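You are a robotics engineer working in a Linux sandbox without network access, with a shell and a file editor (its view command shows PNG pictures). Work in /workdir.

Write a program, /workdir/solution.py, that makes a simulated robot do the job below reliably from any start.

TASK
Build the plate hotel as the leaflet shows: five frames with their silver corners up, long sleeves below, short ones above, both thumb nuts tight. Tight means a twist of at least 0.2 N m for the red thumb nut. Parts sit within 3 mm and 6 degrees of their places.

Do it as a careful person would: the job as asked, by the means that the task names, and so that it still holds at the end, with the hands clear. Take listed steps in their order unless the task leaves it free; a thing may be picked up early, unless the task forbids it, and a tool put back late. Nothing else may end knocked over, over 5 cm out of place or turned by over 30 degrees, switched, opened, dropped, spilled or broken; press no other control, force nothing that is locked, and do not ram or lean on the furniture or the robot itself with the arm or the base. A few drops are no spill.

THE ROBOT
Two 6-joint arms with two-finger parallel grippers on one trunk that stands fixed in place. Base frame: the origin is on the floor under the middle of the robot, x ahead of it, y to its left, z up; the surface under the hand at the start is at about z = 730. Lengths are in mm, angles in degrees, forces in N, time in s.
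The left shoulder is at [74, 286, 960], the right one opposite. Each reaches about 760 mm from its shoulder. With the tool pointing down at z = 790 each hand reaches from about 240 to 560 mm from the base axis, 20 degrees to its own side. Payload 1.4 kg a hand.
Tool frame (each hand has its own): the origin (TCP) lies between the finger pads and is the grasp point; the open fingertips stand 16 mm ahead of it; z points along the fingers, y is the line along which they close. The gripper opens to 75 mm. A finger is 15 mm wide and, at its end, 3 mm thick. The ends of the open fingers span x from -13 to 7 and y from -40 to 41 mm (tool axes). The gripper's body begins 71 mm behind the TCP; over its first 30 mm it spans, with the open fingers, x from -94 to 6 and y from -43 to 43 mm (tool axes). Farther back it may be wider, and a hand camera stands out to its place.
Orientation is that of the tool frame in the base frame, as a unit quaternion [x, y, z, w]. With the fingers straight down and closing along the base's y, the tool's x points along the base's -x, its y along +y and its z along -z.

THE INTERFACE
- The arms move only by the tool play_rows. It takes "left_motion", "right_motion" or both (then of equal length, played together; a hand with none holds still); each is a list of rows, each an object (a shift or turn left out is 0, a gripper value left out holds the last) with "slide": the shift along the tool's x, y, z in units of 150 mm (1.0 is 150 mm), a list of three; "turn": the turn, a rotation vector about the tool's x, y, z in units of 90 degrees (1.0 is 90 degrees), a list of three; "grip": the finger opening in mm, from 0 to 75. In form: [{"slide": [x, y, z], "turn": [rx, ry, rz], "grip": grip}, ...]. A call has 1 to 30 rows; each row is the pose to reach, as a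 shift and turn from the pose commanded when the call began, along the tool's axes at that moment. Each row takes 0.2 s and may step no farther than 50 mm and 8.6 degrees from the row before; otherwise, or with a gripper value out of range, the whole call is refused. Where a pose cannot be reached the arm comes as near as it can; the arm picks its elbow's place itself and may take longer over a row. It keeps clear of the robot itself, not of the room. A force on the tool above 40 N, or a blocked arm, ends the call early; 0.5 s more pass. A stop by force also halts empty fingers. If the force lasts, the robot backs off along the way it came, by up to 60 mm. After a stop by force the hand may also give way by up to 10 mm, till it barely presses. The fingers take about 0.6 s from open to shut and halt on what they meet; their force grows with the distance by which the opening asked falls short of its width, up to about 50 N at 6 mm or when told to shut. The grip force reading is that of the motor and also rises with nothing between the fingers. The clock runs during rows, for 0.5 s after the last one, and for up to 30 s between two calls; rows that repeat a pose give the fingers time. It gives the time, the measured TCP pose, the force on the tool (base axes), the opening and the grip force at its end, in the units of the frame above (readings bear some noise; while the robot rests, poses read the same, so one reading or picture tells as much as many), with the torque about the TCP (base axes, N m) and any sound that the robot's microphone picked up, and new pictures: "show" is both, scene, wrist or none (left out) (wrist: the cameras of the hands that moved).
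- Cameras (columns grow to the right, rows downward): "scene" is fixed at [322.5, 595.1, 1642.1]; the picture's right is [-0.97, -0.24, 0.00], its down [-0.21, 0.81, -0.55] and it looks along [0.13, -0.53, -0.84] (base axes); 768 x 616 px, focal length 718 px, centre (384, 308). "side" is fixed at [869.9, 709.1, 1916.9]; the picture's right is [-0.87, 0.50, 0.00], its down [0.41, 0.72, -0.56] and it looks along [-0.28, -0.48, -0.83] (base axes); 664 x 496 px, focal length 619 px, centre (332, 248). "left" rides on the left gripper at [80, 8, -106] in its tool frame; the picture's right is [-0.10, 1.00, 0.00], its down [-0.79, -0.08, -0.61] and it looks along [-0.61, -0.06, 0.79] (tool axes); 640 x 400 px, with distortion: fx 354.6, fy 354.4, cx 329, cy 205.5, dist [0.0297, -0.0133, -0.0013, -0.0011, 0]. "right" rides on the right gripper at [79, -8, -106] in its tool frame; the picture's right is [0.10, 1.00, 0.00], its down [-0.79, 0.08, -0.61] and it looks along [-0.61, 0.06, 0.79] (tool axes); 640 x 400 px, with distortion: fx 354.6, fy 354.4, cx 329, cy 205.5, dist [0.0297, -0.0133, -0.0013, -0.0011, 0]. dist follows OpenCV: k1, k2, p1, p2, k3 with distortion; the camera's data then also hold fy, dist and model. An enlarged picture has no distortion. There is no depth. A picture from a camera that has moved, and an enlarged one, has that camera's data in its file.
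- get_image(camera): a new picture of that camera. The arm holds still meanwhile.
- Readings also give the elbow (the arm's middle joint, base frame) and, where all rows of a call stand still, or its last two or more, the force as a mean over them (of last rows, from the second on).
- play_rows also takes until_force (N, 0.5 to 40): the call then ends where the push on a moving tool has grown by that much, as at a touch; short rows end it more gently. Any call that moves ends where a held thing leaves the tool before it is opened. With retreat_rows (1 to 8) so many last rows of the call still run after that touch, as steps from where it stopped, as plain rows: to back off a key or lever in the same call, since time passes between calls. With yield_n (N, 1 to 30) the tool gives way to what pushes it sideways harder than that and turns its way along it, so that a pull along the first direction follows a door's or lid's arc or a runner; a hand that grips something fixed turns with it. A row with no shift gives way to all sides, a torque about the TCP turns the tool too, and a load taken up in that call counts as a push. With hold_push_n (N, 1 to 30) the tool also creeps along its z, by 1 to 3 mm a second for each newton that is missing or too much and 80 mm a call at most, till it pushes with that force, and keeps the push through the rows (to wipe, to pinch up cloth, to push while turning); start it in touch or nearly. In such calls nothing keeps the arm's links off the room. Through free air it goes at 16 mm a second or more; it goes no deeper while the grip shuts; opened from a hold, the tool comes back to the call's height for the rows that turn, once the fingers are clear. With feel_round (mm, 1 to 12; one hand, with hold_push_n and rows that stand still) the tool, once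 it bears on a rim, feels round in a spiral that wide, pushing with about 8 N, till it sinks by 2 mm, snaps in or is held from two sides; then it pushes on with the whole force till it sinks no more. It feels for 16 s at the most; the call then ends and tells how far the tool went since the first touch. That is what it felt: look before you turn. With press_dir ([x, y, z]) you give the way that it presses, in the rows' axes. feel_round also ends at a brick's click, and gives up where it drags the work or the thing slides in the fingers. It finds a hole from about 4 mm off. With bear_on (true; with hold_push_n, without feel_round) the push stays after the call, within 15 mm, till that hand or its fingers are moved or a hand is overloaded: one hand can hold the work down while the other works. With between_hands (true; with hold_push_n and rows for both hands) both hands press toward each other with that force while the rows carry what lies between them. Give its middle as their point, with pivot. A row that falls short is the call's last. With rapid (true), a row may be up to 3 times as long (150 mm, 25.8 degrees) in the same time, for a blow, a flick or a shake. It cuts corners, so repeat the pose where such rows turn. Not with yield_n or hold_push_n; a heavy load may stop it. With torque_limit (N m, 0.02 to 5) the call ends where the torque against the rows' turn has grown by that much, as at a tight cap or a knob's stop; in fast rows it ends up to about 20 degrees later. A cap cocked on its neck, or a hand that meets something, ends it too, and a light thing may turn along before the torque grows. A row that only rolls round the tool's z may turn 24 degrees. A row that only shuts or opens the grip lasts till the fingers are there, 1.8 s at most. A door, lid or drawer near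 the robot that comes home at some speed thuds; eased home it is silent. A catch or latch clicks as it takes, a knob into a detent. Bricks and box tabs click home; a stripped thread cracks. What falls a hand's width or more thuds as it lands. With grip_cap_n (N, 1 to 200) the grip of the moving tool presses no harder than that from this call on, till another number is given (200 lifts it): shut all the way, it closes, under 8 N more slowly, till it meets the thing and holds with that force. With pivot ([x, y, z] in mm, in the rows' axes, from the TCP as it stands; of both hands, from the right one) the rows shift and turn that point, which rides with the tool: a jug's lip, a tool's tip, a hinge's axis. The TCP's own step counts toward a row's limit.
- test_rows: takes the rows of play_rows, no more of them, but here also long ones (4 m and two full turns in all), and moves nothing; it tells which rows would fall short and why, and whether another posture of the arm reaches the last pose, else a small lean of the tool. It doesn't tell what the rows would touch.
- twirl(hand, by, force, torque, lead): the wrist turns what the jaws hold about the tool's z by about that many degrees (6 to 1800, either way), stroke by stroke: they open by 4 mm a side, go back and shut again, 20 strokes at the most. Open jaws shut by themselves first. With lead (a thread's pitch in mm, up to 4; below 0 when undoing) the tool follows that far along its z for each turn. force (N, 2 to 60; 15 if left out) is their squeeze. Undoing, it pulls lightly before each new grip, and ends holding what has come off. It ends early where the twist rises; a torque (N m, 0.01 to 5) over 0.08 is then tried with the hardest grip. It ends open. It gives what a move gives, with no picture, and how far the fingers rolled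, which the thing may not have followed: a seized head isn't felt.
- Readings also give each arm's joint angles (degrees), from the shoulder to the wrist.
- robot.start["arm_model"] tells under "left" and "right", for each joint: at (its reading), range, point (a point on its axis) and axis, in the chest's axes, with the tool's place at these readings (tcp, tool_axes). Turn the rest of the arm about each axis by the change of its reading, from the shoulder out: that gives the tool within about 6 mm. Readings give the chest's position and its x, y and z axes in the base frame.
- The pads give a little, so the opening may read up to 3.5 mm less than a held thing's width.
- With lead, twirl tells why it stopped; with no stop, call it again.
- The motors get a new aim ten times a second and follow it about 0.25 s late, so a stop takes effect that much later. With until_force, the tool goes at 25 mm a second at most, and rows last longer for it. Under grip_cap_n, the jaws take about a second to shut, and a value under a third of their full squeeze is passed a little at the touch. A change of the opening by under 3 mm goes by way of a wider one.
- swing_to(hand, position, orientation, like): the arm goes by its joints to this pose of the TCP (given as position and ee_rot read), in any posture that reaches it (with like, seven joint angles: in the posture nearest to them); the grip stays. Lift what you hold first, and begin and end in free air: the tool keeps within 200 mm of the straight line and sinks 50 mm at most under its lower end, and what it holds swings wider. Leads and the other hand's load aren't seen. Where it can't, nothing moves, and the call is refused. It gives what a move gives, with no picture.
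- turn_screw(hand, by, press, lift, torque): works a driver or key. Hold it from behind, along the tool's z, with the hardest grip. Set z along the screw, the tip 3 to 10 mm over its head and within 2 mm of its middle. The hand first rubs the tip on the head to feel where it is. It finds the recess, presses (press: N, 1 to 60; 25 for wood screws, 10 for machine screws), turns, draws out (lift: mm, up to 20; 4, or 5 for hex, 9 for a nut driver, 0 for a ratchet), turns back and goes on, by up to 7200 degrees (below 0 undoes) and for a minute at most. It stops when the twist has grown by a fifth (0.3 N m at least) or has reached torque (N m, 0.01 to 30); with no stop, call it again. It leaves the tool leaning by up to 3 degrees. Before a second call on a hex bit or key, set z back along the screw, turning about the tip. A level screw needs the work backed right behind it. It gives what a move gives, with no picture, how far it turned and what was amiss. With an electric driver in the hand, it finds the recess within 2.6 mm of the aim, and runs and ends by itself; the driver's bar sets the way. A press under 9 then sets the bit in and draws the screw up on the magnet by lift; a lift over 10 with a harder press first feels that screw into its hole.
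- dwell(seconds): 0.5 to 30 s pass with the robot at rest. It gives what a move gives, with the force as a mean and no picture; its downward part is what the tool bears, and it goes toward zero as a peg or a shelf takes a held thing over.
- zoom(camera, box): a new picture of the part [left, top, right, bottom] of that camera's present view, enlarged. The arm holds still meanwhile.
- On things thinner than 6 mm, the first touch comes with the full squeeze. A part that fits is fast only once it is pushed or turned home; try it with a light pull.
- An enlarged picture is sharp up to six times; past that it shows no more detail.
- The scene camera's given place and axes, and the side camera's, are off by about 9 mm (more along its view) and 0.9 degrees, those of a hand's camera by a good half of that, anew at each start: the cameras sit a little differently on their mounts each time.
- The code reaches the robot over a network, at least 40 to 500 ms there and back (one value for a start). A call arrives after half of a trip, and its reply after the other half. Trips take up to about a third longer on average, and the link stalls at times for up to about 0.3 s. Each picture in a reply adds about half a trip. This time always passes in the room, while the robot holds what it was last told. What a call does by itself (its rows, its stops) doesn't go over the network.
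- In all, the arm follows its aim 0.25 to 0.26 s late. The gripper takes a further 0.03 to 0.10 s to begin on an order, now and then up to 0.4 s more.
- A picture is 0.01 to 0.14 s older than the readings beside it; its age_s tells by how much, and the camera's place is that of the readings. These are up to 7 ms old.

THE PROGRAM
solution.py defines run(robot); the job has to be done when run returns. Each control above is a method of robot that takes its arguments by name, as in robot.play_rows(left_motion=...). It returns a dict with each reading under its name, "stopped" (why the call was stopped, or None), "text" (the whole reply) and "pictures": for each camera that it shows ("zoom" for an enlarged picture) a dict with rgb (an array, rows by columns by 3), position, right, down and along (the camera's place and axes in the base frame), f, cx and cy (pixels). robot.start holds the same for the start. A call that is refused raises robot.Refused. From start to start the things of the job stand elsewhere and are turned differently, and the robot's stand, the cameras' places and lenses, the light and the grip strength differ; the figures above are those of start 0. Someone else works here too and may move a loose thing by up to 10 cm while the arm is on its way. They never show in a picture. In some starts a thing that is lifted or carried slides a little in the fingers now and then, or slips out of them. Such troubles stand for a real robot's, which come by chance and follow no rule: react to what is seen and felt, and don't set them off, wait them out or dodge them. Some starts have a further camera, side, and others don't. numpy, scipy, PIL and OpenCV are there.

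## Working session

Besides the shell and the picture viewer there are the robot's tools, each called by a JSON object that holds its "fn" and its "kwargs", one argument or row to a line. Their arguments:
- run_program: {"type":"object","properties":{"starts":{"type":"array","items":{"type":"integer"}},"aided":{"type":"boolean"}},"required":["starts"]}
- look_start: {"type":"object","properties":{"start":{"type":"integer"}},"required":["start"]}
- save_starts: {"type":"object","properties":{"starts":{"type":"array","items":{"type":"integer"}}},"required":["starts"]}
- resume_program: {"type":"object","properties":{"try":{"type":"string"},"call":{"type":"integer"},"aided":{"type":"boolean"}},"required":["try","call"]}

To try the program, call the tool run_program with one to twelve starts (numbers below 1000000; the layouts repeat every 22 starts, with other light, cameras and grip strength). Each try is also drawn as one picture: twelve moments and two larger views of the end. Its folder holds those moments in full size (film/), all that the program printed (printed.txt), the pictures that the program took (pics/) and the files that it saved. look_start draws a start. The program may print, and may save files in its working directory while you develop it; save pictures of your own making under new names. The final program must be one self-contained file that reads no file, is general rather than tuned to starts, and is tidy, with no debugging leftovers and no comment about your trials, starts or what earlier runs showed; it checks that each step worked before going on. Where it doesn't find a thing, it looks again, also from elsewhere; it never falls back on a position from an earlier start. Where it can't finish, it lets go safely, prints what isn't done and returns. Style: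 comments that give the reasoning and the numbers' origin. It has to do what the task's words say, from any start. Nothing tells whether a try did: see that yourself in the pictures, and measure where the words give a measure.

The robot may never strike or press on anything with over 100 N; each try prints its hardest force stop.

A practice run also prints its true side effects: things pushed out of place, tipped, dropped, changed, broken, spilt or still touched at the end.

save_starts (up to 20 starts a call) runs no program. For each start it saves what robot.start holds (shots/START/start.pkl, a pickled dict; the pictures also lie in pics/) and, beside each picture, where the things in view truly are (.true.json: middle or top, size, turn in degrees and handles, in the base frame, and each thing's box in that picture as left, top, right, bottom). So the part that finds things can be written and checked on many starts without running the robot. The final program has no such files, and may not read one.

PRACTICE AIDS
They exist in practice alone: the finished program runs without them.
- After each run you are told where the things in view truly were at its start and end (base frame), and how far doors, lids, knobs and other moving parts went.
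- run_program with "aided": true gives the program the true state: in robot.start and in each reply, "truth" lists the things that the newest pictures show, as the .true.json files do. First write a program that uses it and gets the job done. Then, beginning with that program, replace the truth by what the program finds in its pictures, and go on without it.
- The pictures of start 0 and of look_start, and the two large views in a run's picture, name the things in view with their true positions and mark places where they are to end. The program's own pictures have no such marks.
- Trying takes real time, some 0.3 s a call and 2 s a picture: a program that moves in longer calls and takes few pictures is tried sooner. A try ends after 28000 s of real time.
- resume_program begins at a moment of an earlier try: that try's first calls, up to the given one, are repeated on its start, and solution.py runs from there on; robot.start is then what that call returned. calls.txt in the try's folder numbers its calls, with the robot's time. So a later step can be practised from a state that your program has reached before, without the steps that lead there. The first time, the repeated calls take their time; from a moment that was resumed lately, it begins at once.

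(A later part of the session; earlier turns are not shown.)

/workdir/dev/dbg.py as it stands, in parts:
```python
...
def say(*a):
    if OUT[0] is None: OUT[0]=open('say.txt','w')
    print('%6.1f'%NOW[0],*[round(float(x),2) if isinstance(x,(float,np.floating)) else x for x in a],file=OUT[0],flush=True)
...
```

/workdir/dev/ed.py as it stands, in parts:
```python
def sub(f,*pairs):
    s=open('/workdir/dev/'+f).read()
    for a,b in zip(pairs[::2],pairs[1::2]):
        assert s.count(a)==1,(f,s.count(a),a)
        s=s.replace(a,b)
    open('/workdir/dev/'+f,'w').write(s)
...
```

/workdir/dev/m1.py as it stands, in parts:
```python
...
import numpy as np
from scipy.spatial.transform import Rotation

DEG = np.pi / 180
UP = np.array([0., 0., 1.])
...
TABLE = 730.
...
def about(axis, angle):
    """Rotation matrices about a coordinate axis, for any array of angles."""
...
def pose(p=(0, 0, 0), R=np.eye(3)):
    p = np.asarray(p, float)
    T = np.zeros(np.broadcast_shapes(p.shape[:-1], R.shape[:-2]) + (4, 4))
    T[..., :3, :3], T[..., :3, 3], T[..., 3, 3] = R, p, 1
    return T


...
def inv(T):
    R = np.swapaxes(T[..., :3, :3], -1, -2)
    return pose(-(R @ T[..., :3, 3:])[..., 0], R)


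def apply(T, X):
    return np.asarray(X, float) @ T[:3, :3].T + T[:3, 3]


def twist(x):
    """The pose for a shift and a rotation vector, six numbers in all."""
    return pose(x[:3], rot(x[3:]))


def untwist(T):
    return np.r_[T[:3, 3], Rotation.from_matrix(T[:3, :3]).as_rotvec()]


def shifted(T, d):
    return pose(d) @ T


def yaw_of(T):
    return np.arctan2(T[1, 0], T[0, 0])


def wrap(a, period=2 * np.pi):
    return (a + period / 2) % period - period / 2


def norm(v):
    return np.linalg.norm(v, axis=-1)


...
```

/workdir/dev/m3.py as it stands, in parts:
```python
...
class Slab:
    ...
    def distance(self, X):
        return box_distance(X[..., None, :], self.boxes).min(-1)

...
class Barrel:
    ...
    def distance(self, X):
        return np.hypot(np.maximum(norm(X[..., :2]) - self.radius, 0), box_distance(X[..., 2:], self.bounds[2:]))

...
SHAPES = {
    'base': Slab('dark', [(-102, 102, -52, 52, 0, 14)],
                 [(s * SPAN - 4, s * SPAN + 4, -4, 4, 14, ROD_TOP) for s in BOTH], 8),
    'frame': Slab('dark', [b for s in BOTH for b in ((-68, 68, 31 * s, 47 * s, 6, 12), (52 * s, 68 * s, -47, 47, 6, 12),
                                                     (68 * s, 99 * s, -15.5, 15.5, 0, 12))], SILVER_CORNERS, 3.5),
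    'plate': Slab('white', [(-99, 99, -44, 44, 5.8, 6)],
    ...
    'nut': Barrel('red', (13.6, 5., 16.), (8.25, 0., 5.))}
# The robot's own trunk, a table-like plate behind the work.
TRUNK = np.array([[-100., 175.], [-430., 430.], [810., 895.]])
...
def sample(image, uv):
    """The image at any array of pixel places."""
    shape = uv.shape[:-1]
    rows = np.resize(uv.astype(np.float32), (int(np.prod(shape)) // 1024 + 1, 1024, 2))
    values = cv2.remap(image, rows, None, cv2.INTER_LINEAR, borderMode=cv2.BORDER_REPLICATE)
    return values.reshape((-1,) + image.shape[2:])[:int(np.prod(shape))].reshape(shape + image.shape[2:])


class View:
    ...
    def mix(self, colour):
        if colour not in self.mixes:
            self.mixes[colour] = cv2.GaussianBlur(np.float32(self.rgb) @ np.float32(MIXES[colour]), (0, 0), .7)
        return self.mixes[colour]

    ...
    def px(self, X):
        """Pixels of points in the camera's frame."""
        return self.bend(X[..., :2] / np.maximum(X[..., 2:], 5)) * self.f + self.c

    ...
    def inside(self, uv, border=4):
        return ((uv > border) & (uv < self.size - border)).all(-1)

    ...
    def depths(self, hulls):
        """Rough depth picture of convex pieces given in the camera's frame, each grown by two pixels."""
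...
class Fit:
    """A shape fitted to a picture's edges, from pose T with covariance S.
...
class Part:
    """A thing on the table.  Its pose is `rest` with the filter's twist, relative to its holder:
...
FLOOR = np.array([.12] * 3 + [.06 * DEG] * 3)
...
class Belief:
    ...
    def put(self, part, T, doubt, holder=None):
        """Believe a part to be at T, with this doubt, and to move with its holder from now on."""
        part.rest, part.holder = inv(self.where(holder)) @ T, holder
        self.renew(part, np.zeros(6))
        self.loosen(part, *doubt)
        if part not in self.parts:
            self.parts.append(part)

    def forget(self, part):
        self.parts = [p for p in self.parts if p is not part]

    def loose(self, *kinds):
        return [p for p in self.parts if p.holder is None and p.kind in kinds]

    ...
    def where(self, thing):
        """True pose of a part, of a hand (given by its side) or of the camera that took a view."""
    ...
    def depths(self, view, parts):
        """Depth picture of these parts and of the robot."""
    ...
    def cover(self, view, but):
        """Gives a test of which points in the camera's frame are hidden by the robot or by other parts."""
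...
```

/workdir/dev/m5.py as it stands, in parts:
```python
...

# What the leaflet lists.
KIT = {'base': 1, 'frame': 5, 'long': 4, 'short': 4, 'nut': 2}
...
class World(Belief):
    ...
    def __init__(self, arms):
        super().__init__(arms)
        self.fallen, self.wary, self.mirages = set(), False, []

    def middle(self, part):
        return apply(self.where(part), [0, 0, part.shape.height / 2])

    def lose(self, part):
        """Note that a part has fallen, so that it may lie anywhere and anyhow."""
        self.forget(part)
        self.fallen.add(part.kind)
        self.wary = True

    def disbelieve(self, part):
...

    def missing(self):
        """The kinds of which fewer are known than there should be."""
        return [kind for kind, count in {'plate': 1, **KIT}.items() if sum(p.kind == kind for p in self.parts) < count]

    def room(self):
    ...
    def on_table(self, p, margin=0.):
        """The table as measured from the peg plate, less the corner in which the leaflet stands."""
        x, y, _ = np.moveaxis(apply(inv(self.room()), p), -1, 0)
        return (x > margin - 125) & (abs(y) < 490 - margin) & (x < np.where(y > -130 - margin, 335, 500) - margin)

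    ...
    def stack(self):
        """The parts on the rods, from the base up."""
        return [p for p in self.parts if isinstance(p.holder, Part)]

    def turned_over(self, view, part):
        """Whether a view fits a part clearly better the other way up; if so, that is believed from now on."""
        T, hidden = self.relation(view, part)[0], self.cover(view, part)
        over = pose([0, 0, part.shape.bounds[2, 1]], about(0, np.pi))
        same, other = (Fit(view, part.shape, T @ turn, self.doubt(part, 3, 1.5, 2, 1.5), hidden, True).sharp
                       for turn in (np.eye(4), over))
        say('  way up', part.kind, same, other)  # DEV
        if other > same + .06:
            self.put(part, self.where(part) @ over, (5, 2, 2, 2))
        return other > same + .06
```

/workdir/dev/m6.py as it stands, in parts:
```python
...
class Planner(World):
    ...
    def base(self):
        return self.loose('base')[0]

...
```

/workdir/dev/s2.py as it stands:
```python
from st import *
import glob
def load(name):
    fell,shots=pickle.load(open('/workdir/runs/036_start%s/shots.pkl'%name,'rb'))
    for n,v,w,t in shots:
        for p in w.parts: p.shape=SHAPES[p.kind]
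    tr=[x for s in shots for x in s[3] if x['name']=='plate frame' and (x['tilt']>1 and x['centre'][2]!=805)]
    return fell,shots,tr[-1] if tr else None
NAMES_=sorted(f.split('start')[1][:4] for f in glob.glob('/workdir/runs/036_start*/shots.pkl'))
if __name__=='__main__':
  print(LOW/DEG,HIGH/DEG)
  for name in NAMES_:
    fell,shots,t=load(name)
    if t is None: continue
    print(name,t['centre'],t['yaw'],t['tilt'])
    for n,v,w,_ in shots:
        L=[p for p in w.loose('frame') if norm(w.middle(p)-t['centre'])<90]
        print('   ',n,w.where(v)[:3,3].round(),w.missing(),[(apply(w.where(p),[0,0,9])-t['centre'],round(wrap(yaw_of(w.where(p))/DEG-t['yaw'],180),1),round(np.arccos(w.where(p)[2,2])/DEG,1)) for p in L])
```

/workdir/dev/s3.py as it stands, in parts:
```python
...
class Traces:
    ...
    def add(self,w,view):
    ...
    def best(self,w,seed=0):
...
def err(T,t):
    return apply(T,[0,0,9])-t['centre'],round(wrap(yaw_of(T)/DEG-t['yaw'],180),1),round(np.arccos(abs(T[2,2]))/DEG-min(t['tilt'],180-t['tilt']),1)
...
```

```bash
cd /workdir/dev; export OMP_NUM_THREADS=1; cat > s4.py <<'E'
from s3 import *
import os
def prep(name):
    fell,shots,t=load(name)
    if t is None: return None
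    for n,v,w,_ in shots:
        for p in w.loose('frame'):
            if norm(w.middle(p)-t['centre'])<40: w.forget(p)
    b=[x for s in shots for x in s[3] if x['name']=='hotel base'][-1]
    off=np.r_[b['centre'][:2]-w.where(w.base())[:2,3],0]
    f='/tmp/guess%s.pkl'%name
    if not os.path.exists(f):
        H=Traces(fell)
        for n,v,w,_ in [s for i,s in enumerate(shots) if s[0]=='scenezoom' or i in(4,5,8,9)]: H.add(w,v)
        pickle.dump(H.best(w,1)[0],open(f,'wb'))
    return fell,shots,t,off,pickle.load(open(f,'rb'))
OVER=pose([0,0,18],about(0,np.pi))
def settle(sights,T,verbose=False):
    shape=SHAPES['frame'];S0=np.diag(np.square([4,4,4,8*DEG,4*DEG,3*DEG]));F=np.square([1.2]*3+[.5*DEG]*3)
    for k in (1,.3,.1):
        H=np.linalg.inv(S0);g=0;fits=[]
        for view,eye,hidden in sights:
            fit=Fit(view,shape,inv(eye)@T,S0*k+np.diag(F),hidden,True);fits.append(fit)
            if fit.good>.5:
                damp=np.linalg.inv(np.eye(6)+fit.H*F)
                H=H+damp@fit.H;g=g+damp@(fit.H@untwist(inv(T)@eye@fit.T)+fit.g)
        T=T@twist(np.linalg.solve(H,g+np.zeros(6)))
    return T,fits
if __name__=='__main__':
  for name in NAMES_:
    r=prep(name)
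    if r is None: continue
    fell,shots,t,off,T=r
    if (T[2,2]<0)!=(t['tilt']>90): T=T@OVER
    sights=[(v,w.where(v),w.cover(v,None)) for i,(n,v,w,_) in enumerate(shots) if n=='scenezoom' or i in(4,5,6,8,9,10)]
    print(name,t['tilt'],err(shifted(T,off),t))
    for turn in (np.eye(4),OVER):
        T2,fits=settle(sights,T@turn)
        print('    ',err(shifted(T2,off),t),' '.join('%.2f/%.2f'%(f.sharp,f.good) for f in fits),'mean %.3f'%np.mean([f.sharp for f in fits]),flush=True)
        if turn is not OVER: pickle.dump(T2,open('/tmp/true%s.pkl'%name,'wb'))
E
python3 s4.py
```

```text
3083 3 (array([ 0.38, -5.7 ,  2.66]), 1.3, 6.1)
     (array([-0.65, -0.84, -0.83]), -0.9, -0.9) 0.42/0.61 0.32/0.32 0.45/0.64 0.70/0.86 0.66/0.86 0.54/0.72 0.66/0.83 mean 0.536
     (array([-1.1 , -3.72,  7.7 ]), 1.3, 8.3) 0.47/0.61 0.31/0.63 0.56/0.67 0.44/0.60 0.48/0.65 0.23/0.34 0.31/0.37 mean 0.402
3088 170 (array([-2.02,  0.73, -0.08]), 0.6, 2.4)
     (array([-0.36,  1.51, -0.16]), -1.5, -0.2) 0.43/0.62 0.52/0.72 0.51/0.72 0.79/0.91 0.55/0.82 0.74/0.90 0.58/0.78 mean 0.587
     (array([-0.84,  0.37,  0.64]), -1.4, -0.0) 0.32/0.50 0.46/0.64 0.41/0.54 0.53/0.64 0.54/0.78 0.57/0.61 0.42/0.62 mean 0.466
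3090 172 (array([ 1.07, -0.64, -0.39]), -0.8, 1.4)
     (array([-1.82, -1.52, -0.13]), 0.8, -0.1) 0.86/0.93 0.77/0.86 0.87/0.92 0.97/0.98 0.82/0.88 0.53/0.66 0.65/0.72 mean 0.784
     (array([-1.59, -1.89, -0.34]), 0.5, -0.7) 0.67/0.75 0.78/0.82 0.73/0.80 0.80/0.87 0.55/0.63 0.34/0.41 0.47/0.52 mean 0.620
3105 12 (array([ 2.13, -0.27,  2.08]), 0.1, -2.4)
     (array([-0.13,  2.21,  4.23]), -1.8, 1.0) 0.39/0.63 0.51/0.75 0.40/0.65 0.54/0.72 0.53/0.74 0.40/0.57 0.56/0.78 mean 0.476
     (array([-0.16,  2.09,  2.07]), -1.9, 1.7) 0.46/0.66 0.41/0.60 0.40/0.58 0.38/0.47 0.53/0.73 0.34/0.46 0.48/0.71 mean 0.429
3110 2 (array([ 2.  , -1.28, -2.2 ]), -2.1, 1.7)
     (array([-0.29,  1.44, -0.1 ]), -1.4, 0.1) 0.59/0.74 0.60/0.74 0.48/0.77 0.46/0.73 0.65/0.84 0.72/0.80 0.54/0.70 mean 0.575
     (array([-0.17, -0.07, -0.43]), -1.2, 1.2) 0.43/0.54 0.53/0.67 0.54/0.75 0.53/0.74 0.52/0.68 0.36/0.49 0.39/0.45 mean 0.472
3112 177 (array([-1.52, -2.21, -0.94]), 0.4, -0.8)
     (array([-0.33, -1.42,  0.45]), 0.9, 0.4) 0.82/0.94 0.72/0.81 0.87/0.95 0.91/0.97 0.66/0.84 0.80/0.94 0.71/0.84 mean 0.783
     (array([-0.76, -1.07,  1.28]), 0.9, -0.4) 0.77/0.89 0.65/0.71 0.79/0.84 0.82/0.89 0.46/0.63 0.61/0.77 0.64/0.77 mean 0.677
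3127 43 (array([-1.07, -3.22, -0.9 ]), -0.2, 0.6)
     (array([-2.98,  1.14,  0.96]), -0.8, -2.4) 0.52/0.75 0.47/0.62 0.70/0.80 0.59/0.71 0.38/0.46 0.62/0.63 0.44/0.51 mean 0.531
     (array([-3.06, -3.84,  0.37]), 1.2, -0.1) 0.31/0.44 0.65/0.74 0.45/0.55 0.58/0.64 0.46/0.52 0.49/0.57 0.49/0.57 mean 0.491
3132 175 (array([3.17, 3.44, 0.43]), -1.3, 1.7)
     (array([1.26, 4.14, 0.18]), -1.5, 0.6) 0.75/0.78 0.87/0.87 0.91/0.97 0.87/0.96 0.85/0.91 0.79/0.89 0.72/0.86 mean 0.823
     (array([1.24, 4.23, 0.61]), -1.4, 0.6) 0.53/0.55 0.65/0.66 0.74/0.85 0.71/0.82 0.76/0.81 0.70/0.80 0.60/0.72 mean 0.670
3149 4 (array([1.49, 1.9 , 4.06]), -4.4, 2.4)
     (array([-2.74,  5.33,  3.86]), -1.5, 1.6) 0.45/0.68 0.33/0.57 0.64/0.83 0.60/0.79 0.32/0.54 0.38/0.64 0.34/0.55 mean 0.439
     (array([-2.4 ,  1.86,  1.58]), -1.3, 1.4) 0.40/0.57 0.26/0.41 0.58/0.70 0.42/0.52 0.54/0.75 0.50/0.66 0.40/0.62 mean 0.442
3154 11 (array([-0.6 , -0.91, -3.81]), -2.3, 8.5)
     (array([-2.25,  1.18,  0.15]), -1.3, 0.1) 0.74/0.83 0.68/0.80 0.80/0.87 0.60/0.69 0.55/0.72 0.70/0.84 0.62/0.77 mean 0.668
     (array([-2.19,  1.32, -0.12]), -1.3, 0.2) 0.70/0.77 0.59/0.68 0.59/0.67 0.48/0.59 0.57/0.73 0.53/0.62 0.58/0.69 mean 0.578
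3156 74 (array([ 0.6 , -1.03,  0.31]), 1.8, -3.7)
     (array([-1.38, -1.47, -0.07]), 0.1, -0.3) 0.42/0.62 0.53/0.74 0.97/0.99 0.92/0.95 0.47/0.64 0.86/0.87 0.90/0.93 mean 0.724
     (array([-0.8 , -3.31, -0.44]), 0.4, 0.5) 0.49/0.69 0.61/0.78 0.96/0.97 0.98/0.99 0.54/0.68 0.91/0.93 0.76/0.77 mean 0.750
```

```bash
cd /workdir/dev; export OMP_NUM_THREADS=1; cat > s5.py <<'E'
from s4 import *
def run(shots,fell,label):
    H=Traces(fell);use=[s for i,s in enumerate(shots) if s[0]=='scenezoom' or i in(4,5,6,8,9,10)]
    for n,v,w,_ in use: H.add(w,v)
    T,s=H.best(w,1);sights=[(v,w.where(v),w.cover(v,None)) for n,v,w,_ in use];out=[]
    for turn in (np.eye(4),OVER):
        T2,f=settle(sights,T@turn);out.append((np.mean([x.sharp for x in f]),np.mean([x.good for x in f]),T2))
    sh,go,T2=max(out,key=lambda o:o[0]);rel=inv(w.where(w.base()))@T2
    print(label,'votes %.2f sharp %.2f good %.2f'%(s/len(use),sh,go),apply(rel,[0,0,9]),round(wrap(yaw_of(rel)/DEG,180)),round(np.arccos(T2[2,2])/DEG),flush=True)
fell,shots,t=load('3134');print([len(s[2].stack()) for s in shots],shots[-1][2].missing());run(shots,fell,'3134 on rods')
for name in ('3083','3090','3132','3154','3149'):
    fell,shots,t,off,T=prep(name);T=pickle.load(open('/tmp/true%s.pkl'%name,'rb'))
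    if name in('3083','3149'): run(shots,fell,name+' astray')
    for n,v,w,_ in shots: w.put(Part('frame'),T,(1,1,1,1))
    run(shots,fell,name+' none')
    if name in('3132','3154'):
        for n,v,w,_ in shots: w.forget([p for p in w.stack() if p.kind=='frame'][-1])
        run(shots,fell,name+' top frame unknown')
E
python3 s5.py; cat dry.py | head -80
```

```text
[3, 3, 3, 3, 3, 3, 3, 3, 3, 3, 3, 3] ['frame']
3134 on rods votes 0.24 sharp 0.63 good 0.75 [-4.52  2.96 75.42] 0 1
3083 astray votes 0.35 sharp 0.54 good 0.74 [-42.09 -37.31  19.27] 24 2
3083 none votes 0.00 sharp 0.00 good 0.00 [129.24 209.97 202.52] -7 79
3090 none votes 0.00 sharp 0.00 good 0.00 [-107.21   22.95  281.14] -16 2
3132 none votes 0.02 sharp 0.64 good 0.67 [ 39.89 119.36   4.06] -12 175
3132 top frame unknown votes 0.02 sharp 0.85 good 0.91 [ 44.15 119.93  14.26] -11 173
3154 none votes 0.04 sharp 0.35 good 0.40 [-17.12  93.12  11.5 ] -10 14
3154 top frame unknown votes 0.05 sharp 0.48 good 0.59 [-15.26  93.64  18.84] -10 166
3149 astray votes 0.18 sharp 0.45 good 0.65 [-48.53  -3.46  35.02] 6 4
3149 none votes -0.03 sharp 0.17 good 0.19 [ 83.58  32.23 230.73] -8 88
"""offline dry run: perfect arms, perfect belief"""
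from env import *
import io,contextlib
g=build('m1','m2','m3','m5','m6','m4','m7','dbg');globals().update(g)
from lay import layout
g['show']=lambda *a:None
PLATE=[(409,30),(410,30),(410,30),(360,-70),(460,-20),(409,30),(360,30),(409,30),(410,30),(310,30),(409,-20),(360,-20),(409,30),(410,-70),(409,30),(409,30),(410,30),(360,-20),(360,30),(409,-70),(409,-20),(310,30)]
class F: taken=True
class Dry(Job):
    def __init__(s,n,seed=0):
        st=start(n)
        class R: start=st;Refused=KeyboardInterrupt
        super().__init__(R);w=s.world;s.rows=0;s.ev=[];s.worst=99;w.turned_over=lambda *a:False;s.tw=0
        w.see=w.see_rod=lambda *a,**k:F;w.see_fingers=lambda v:F;w.survey=lambda v:list(w.parts);w.slack=lambda side,q:0*q
        w.put(Part('plate'),flat(*PLATE[n%22],np.pi/2),(0,));rng=np.random.default_rng(seed)
        L=layout(n%22);mv=rng.integers(len(L)) if seed else -1
        for i,t in enumerate(L):
            k=KIND[t['name']];c=np.array(t['centre'],float)
            R_=about(2,t['yaw']*DEG)
            if t['tilt']>45: R_=about(2,LY[n%22]*DEG)@about(1,np.pi/2)
            if k=='nut' and NUT: rng2=np.random.default_rng(n+i+NUT[0]);pit=rng2.choice([90,180]);R_=about(2,rng2.uniform(0,7))@about(1,pit*DEG);c[2]+=5.6*(pit==90);s.ev.append('[nut%d]'%pit)
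            p=Part(k);w.put(p,pose(c-R_[:,2]*HALFH[k],R_),(0,))
            if i==mv: moved=p
        s.ready=False;w.forget=lambda p:None
        if 'SHIFT' in os.environ:
            for p in w.parts: w.put(p,shifted(w.where(p),np.r_[eval(os.environ['SHIFT']),0]),(0,))
        if seed:
            for _ in range(200):
                a=rng.uniform(0,7);T=shifted(w.where(moved),rng.uniform(50,100)*np.array([np.cos(a),np.sin(a),0]));T[2,3]-=w.floor(w.middle(moved))-TABLE if moved.kind!='base' else 0
                if w.on_table(apply(T,moved.shape.skin),15).all() and all(gap(spread(moved.shape.skin,T[None]),TOWER if o.kind=='base' else o.shape,w.where(o))[0]>12 and (moved.kind!='base' or gap(spread(o.shape.skin,w.where(o)[None]),TOWER,T)[0]>12) for o in w.parts if o is not moved) and min(bearing(x,T[:3,3])[0] for x in SIGN)<max(690,min(bearing(x,w.where(moved)[:3,3])[0] for x in SIGN)):
                    w.put(moved,T,(0,));s.ev.append('[%s>%d,%d]'%(moved.kind,*T[:2,3]));break
    def get_ready(s):
        s.park(*SIGN)
        for side in SIGN:
            for place in LOOKOUTS: s.look_from(side,place)
            s.park(side)
    def attempt(s,a):
        ok=super().attempt(a)
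        if not ok:
            s.ev.append('!')
            if s.ev.count('!')>4: raise SystemExit
        return ok
    def turn(s,side,held,foot,a,b,**o):
        super().turn(side,held,foot,a,b,**o);s.reply={**s.reply,side+'_wrist_torque':[0,0,.4*(s.arms[side].opening<30 and foot<202.1)]}
    def screw(s,nut,side): s.width=27.2;super().screw(nut,side)
    def take_charge(s,side): s.arms[side].astray=False
    def look(s,c): return s.views[c]
    def zoom(s,c,*a): return s.views[c]
    def follow(s,paths,grip=None,free=True,**o):
        for side,p in paths.items():
            p=np.array(p);s.rows+=len(p)+4
            if (p<LOW).any() or (p>HIGH).any(): say('LIMIT',side,(p.min(0)/DEG,p.max(0)/DEG));s.ev.append('LIMIT')
            s.arms[side].q=s.arms[side].command=p[-1]
            if grip is not None: s.arms[side].opening=grip
        NOW[0]=s.rows*.2
    def grip(s,sides,opening,**o):
        for side in sides: s.arms[side].opening=opening or s.width
    def jiggle(s,*a): pass
    def lower(s,*a): pass
    def nudge(s,side,step): s.arms[side].q=s.arms[side].q+step
    def take(s,h): s.width=h.grasp.width;s.ev.append('%s%s%d'%(h.side[0].upper(),h.part.kind[0],round(np.arccos(-(h.stance@h.grasp.coming)[2,2])/DEG)));super().take(h)
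    def set_down(s,*a): s.ev[-1]='('+s.ev[-1]+')';super().set_down(*a)
    def drag(s,way,h): T=way[-1];s.width=8;s.ev.append('BASE%d,%d,%d@%d,%d'%(*T[:2,3],yaw_of(T)/DEG,h[0].pad[2],h[1].pad[2]));super().drag(way,h)
NUT=[int(os.environ['NUT'])] if 'NUT' in os.environ else []
LY={0:0,1:0,6:0,12:0}
def lying_yaws():
    for n in LY:
        s=start(n+22 if n==12 else n);arms={k:Arm(k,s) for k in SIGN};B=World(arms);V={k:View(k,p) for k,p in s['pictures'].items()}
        for k in SIGN: B.mounts[k]=inv(arms[k].read_pose)@V[k].given;B.see_fingers(V[k])
        for k in ('scene','side','left','right'):
            if k in V: B.survey(V[k])
        print(n,[(p.kind,np.arctan2(*B.where(p)[1::-1,2])/DEG) for p in B.parts if abs(B.where(p)[2,2])<.7])
if __name__=='__main__':
    if sys.argv[1]=='y': lying_yaws();sys.exit()
    for a in sys.argv[1:]:
        n,seed=(list(map(int,a.split(':')))+[0])[:2];g['OUT'][0]=open('/tmp/dry_%s.txt'%a,'w');t0=time.time();j=Dry(n,seed);buf=io.StringIO()
        try:
            with contextlib.redirect_stdout(buf): j.build()
        except SystemExit: pass
        print(a,'OK' if len(j.tight)==2 else 'FAIL',' '.join(set(l.split(':')[1] for l in buf.getvalue().splitlines())),'%ds cpu%d'%(j.rows*.2,time.time()-t0),' '.join(j.ev),flush=True)
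```

```bash
cd /workdir; cp -r dev dev_bak15; cd dev; export OMP_NUM_THREADS=1; cat ed.py; python3 - <<'E'
from ed import *
sub('m1.py',"from scipy.spatial.transform import Rotation","from scipy.ndimage import gaussian_filter, map_coordinates\nfrom scipy.spatial.transform import Rotation")
sub('m3.py',"""# The robot's own trunk""","""

def upturned(kind):
    \"\"\"The turn that puts a part on its head.\"\"\"
    return pose(SHAPES[kind].bounds[2, 1] * UP, about(0, np.pi))


# The robot's own trunk""")
sub('m5.py',"""# What the leaflet lists.""",'''# The grid in which a frame is sought that lies anyhow, about the place under which it fell.
VOXEL = 5.
SPACE = np.stack(np.meshgrid(*(np.arange(a, b, VOXEL) for a, b in ((-240, 240), (-240, 240), (0, 290))),
                             indexing='ij'), -1)


def swarm(votes):
    """The pose in SPACE at which a frame covers the most votes, and their mean.

    Random poses through the best cells climb the blurred votes in ever smaller steps, and the worst drop out."""
    X = np.stack(np.meshgrid(np.arange(-96, 97, 6.), np.arange(-42, 43, 6.), 0.), -1).reshape(-1, 3)
    X, random = X[SHAPES['frame'].distance(X + 9 * UP) == 0], np.random.default_rng(0)
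    p = SPACE.reshape(-1, 3)[np.argsort(-votes, None)[:1500]]
    R = Rotation.from_quat(random.normal(size=(len(p), 4))).as_matrix()
    p -= np.einsum('nij,nj->ni', R, random.choice(X, len(p)))
    for reach in np.geomspace(25, 1, 12):
        blurred, best = gaussian_filter(votes, reach / VOXEL / 3), np.full(len(p), -np.inf)
        for k in range(9):
            shift, turn = random.normal(size=(2, len(p), 3)) * reach * (k > 0)
            q, Q = p + shift / 2, R @ Rotation.from_rotvec(turn / [60, 140, 140]).as_matrix()
            cells = (X @ Q.transpose(0, 2, 1) + q[:, None] - SPACE[0, 0, 0]) / VOXEL
            score = map_coordinates(blurred, cells.T, order=1, cval=votes.min()).mean(0)
            better = score > best
            p[better], R[better], best[better] = q[better], Q[better], score[better]
        keep = np.argsort(-best)[:int(.7 * len(p))]
        p, R = p[keep], R[keep]
    return pose(p[0], R[0]) @ pose(-9 * UP), best.max()


def settle(sights, T):
    """Fit a frame to the edges in several sights at once.  Gives its pose, and the share of outline that met one."""
    # The swarm comes within some 4 mm, and is least sure of the turn about the long axis.
    S, floor = np.diag(np.square([4, 4, 4, 8 * DEG, 4 * DEG, 3 * DEG])), np.diag((10 * FLOOR) ** 2)
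    for share in (1, .3, .1):
        H, g, met = np.linalg.inv(S), np.zeros(6), []
        for view, eye, hidden, _ in sights:
            fit = Fit(view, SHAPES['frame'], inv(eye) @ T, share * S + floor, hidden, True)
            met.append(fit.sharp)
            if fit.good > .5:
                damp = np.linalg.inv(np.eye(6) + fit.H @ floor)
                H, g = H + damp @ fit.H, g + damp @ (fit.H @ untwist(inv(T) @ eye @ fit.T) + fit.g)
        T = T @ twist(np.linalg.solve(H, g))
    return T, np.mean(met)


# What the leaflet lists.''',
"self.fallen, self.wary, self.mirages = set(), False, []","self.fallen, self.wary, self.mirages, self.owed = {}, False, [], {}",
'''        """Note that a part has fallen, so that it may lie anywhere and anyhow."""
        self.forget(part)
        self.fallen.add(part.kind)
        self.wary = True
''','''        """Note that a part has fallen, and from where, so that it may lie anyhow.

        A frame, or a part that was on a rod, is owed: the next one might be put on top of it."""
        self.forget(part)
        self.fallen[part.kind], self.wary = self.middle(part), True
        if part.kind == 'frame' or isinstance(part.holder, Part):
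            self.owed[part.kind] = self.count(part.kind) + 1
''',
'''    def missing(self):
        """The kinds of which fewer are known than there should be."""
        return [kind for kind, count in {'plate': 1, **KIT}.items() if sum(p.kind == kind for p in self.parts) < count]
''','''    def count(self, kind):
        return sum(p.kind == kind for p in self.parts)

    def missing(self):
        """The kinds of which fewer are known than there should be."""
        return [kind for kind, count in {'plate': 1, **KIT}.items() if self.count(kind) < count]
''',
"""        over = pose([0, 0, part.shape.bounds[2, 1]], about(0, np.pi))
""","","for turn in (np.eye(4), over))","for turn in (np.eye(4), upturned(part.kind)))","self.where(part) @ over,","self.where(part) @ upturned(part.kind),")
open('m5.py','a').write('''
    def sight(self, view):
        """A view with its place, what hides things in it, and each pixel's vote on whether an unknown frame is there:
        1 if dark, -2 if light, 0 if a known thing covers it."""
        known = np.isfinite(self.depths(view, [p for p in self.parts if p.kind != 'plate']))
        level = view.mix('dark') / np.percentile(view.mix('dark')[~known], 70)
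        vote = np.where(known, 0, 3 * np.clip((.6 - level) / .2, 0, 1) - 2)
        return view, self.where(view), self.cover(view, None), np.float32(vote)

    def fallen_frame(self, sights):
        """The pose of a frame that these sights show besides the known parts, in any attitude; or None."""
        under = np.r_[self.fallen['frame'][:2], TABLE]
        grid, votes = SPACE + under, 0
        for view, eye, _, vote in sights:
            X = apply(inv(eye), grid)
            uv = view.px(X)
            votes = votes + sample(vote, uv) * (view.inside(uv) & (X[..., 2] > 50)) / len(sights)
        # The floor and the leaflet's print are dark too, and no frame can be inside another part.
        free = (votes > -.5) & self.on_table(grid) & self.on_table(grid + [45, 0, 0])
        for part in self.loose('base', 'frame') + self.stack():
            free[free] = part.shape.distance(apply(inv(self.where(part)), grid[free])) > 0
        T, vote = swarm(np.where(free, votes, -.5))
        say('  swarm', vote, T[:3, 3] + under, T[:3, 2])  # DEV
        # Shadows and ill-fitting outlines give up to 0.05; a frame that mostly lies on other dark parts, 0.18.
        if vote < .1:
            return None
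        fits = [settle(sights, shifted(T, under) @ turn) for turn in (np.eye(4), upturned('frame'))]
        say('  settled', [(apply(T, 9 * UP), yaw_of(T) / DEG, np.arccos(T[2, 2]) / DEG, met) for T, met in fits])  # DEV
        return max(fits, key=lambda fit: fit[1])[0]
''')
E
cat > s6.py <<'E'
from s2 import *
import time
def err(T,t): return apply(T,[0,0,9])-t['centre'],round(wrap(yaw_of(T)/DEG-t['yaw'],180),1),round(np.arccos(T[2,2])/DEG-t['tilt'],1)
g['OUT'][0]=sys.stdout if 'V' in os.environ else open('/dev/null','w')
for name in sys.argv[1:] or NAMES_:
    fell,shots,t=load(name)
    if t is None: continue
    for n,v,w,_ in shots:
        for p in w.loose('frame'):
            if norm(w.middle(p)-t['centre'])<40: w.forget(p)
    b=[x for s in shots for x in s[3] if x['name']=='hotel base'][-1];off=np.r_[b['centre'][:2]-w.where(w.base())[:2,3],0]
    t0=time.time();w.fallen={'frame':fell}
    T=w.fallen_frame([w.sight(v) for i,(n,v,w,_) in enumerate(shots) if n.endswith('zoom') or i in(4,5,6,8,9,10)])
    print(name,t['tilt'],None if T is None else err(shifted(T,off),t),'%.1f'%(time.time()-t0),flush=True)
    pickle.dump(T,open('/tmp/found%s.pkl'%name,'wb'))
E
V=1 python3 s6.py
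```

```text
def sub(f,*pairs):
    s=open('/workdir/dev/'+f).read()
    for a,b in zip(pairs[::2],pairs[1::2]):
        assert s.count(a)==1,(f,s.count(a),a)
        s=s.replace(a,b)
    open('/workdir/dev/'+f,'w').write(s)
def between(f,a,b,new):
    s=open('/workdir/dev/'+f).read()
    assert s.count(a)==1,(f,s.count(a),a)
    i=s.index(a);j=s.index(b,i+1) if b else len(s)
    open('/workdir/dev/'+f,'w').write(s[:i]+new+s[j:])
   0.0   swarm 0.29 [ 528.23 -116.7   761.39] [-0.09  0.09 -0.99]
   0.0   settled [(array([ 528.53, -117.02,  752.4 ]), 117.3984859387739, 172.91171872926648, 0.3452185717812446), (array([ 529.67, -113.56,  747.69]), 114.32201382004199, 0.5239066372192595, 0.46320411680025286)]
3083 3 (array([ 1.42, -0.2 , -2.31]), -2.7, -2.5) 4.7
   0.0   swarm 0.46 [516.4    0.3  756.98] [ 0.23 -0.02 -0.97]
   0.0   settled [(array([519.01,   1.5 , 747.79]), -107.49758617790647, 170.18051823921036, 0.5731322204953114), (array([518.85,   1.02, 748.47]), -107.17067585728324, 10.194141576672887, 0.4796271753632231)]
3088 170 (array([-0.35,  1.56, -0.21]), -1.5, 0.2) 4.9
   0.0   swarm 0.74 [456.6   79.01 767.41] [ 0.01 -0.14 -0.99]
   0.0   settled [(array([455.52,  77.83, 758.85]), -75.25115989099832, 172.21737931319728, 0.7842011008654153), (array([455.53,  77.94, 759.33]), -75.42012934049599, 7.72734212744908, 0.6568043820352074)]
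3090 172 (array([-1.75, -1.48, -0.15]), 0.7, 0.2) 4.8
   0.0   swarm 0.27 [501.44  -7.13 751.86] [-0.17  0.06  0.98]
   0.0   settled [(array([499.26,  -7.76, 759.65]), -98.28345135455255, 12.061972085518207, 0.5401641379153388), (array([499.09,  -5.98, 758.6 ]), -98.54302026534582, 165.0919719309496, 0.4226595302023276)]
3105 12 (array([0.17, 0.41, 1.65]), -1.3, 0.1) 5.0
   0.0   swarm 0.35 [513.08  90.76 743.78] [0.01 0.03 1.  ]
   0.0   settled [(array([512.61,  92.63, 754.05]), 111.5617475493766, 2.1555840710879672, 0.5716680266576121), (array([512.78,  91.67, 753.4 ]), 111.890572260565, 176.7600776117498, 0.4797818973618959)]
3110 2 (array([-0.29,  1.15,  0.05]), -1.4, 0.2) 4.5
   0.0   swarm 0.64 [469.9    2.84 757.53] [ 0.05 -0.01 -1.  ]
   0.0   settled [(array([470.98,   3.86, 749.41]), 120.93518727538259, 176.59572776680253, 0.7776162721839543), (array([470.57,   4.15, 750.28]), 120.96559288982645, 2.6000378657750196, 0.6695755985022805)]
3112 177 (array([-0.34, -1.33,  0.41]), 0.9, -0.4) 5.0
   0.0   swarm 0.3 [ 523.41 -118.58  760.64] [0.69 0.03 0.72]
   0.0   settled [(array([ 527.71, -113.24,  769.92]), 98.37457013335889, 40.79047327766069, 0.5345780451322555), (array([ 528.62, -115.4 ,  767.69]), 98.45348576117964, 136.89271422726063, 0.4944800863735113)]
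3127 43 (array([-2.39,  0.83,  0.92]), -0.6, -2.2) 4.8
   0.0   swarm 0.88 [460.58  29.73 734.72] [ 0.04 -0.1   0.99]
   0.0   settled [(array([460.51,  29.94, 746.56]), 81.60909182160876, 5.5332391238331216, 0.6860493287812892), (array([460.51,  29.86, 746.13]), 81.52766404176471, 174.45364040267887, 0.8376475001859769)]
3132 175 (array([1.22, 4.17, 0.13]), -1.5, -0.5) 4.9
   0.0   swarm 0.18 [ 496.49 -124.88  758.51] [0.01 0.04 1.  ]
   0.0   settled [(array([ 496.  , -126.35,  768.77]), 98.77856642176879, 0.9891090755513351, 0.39399486075459095), (array([ 495.6 , -125.97,  766.23]), 98.81882518899063, 177.2598340196433, 0.4257575397945016)]
3149 4 (array([-2.11, -0.59,  2.23]), -0.2, 173.3) 4.9
   0.0   swarm 0.61 [492.44 -28.36 738.32] [-0.31 -0.01  0.95]
   0.0   settled [(array([488.57, -27.73, 750.06]), 82.7163076705948, 11.08986294225289, 0.6816349158822992), (array([488.65, -27.62, 749.77]), 82.64769133184295, 168.90550141293826, 0.5722941341670962)]
3154 11 (array([-2.22,  1.31,  0.06]), -1.3, 0.1) 4.8
   0.0   swarm 0.35 [549.7  -43.   875.52] [-0.09 -0.95 -0.29]
   0.0   settled [(array([549.29, -53.27, 873.52]), -107.36918622313338, 105.19697700437523, 0.7097778611338972), (array([548.86, -52.06, 873.79]), -106.68996519147595, 73.64370518023895, 0.7477147000916803)]
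3156 74 (array([-1.58, -1.82, -0.21]), 0.3, -0.4) 5.5
```

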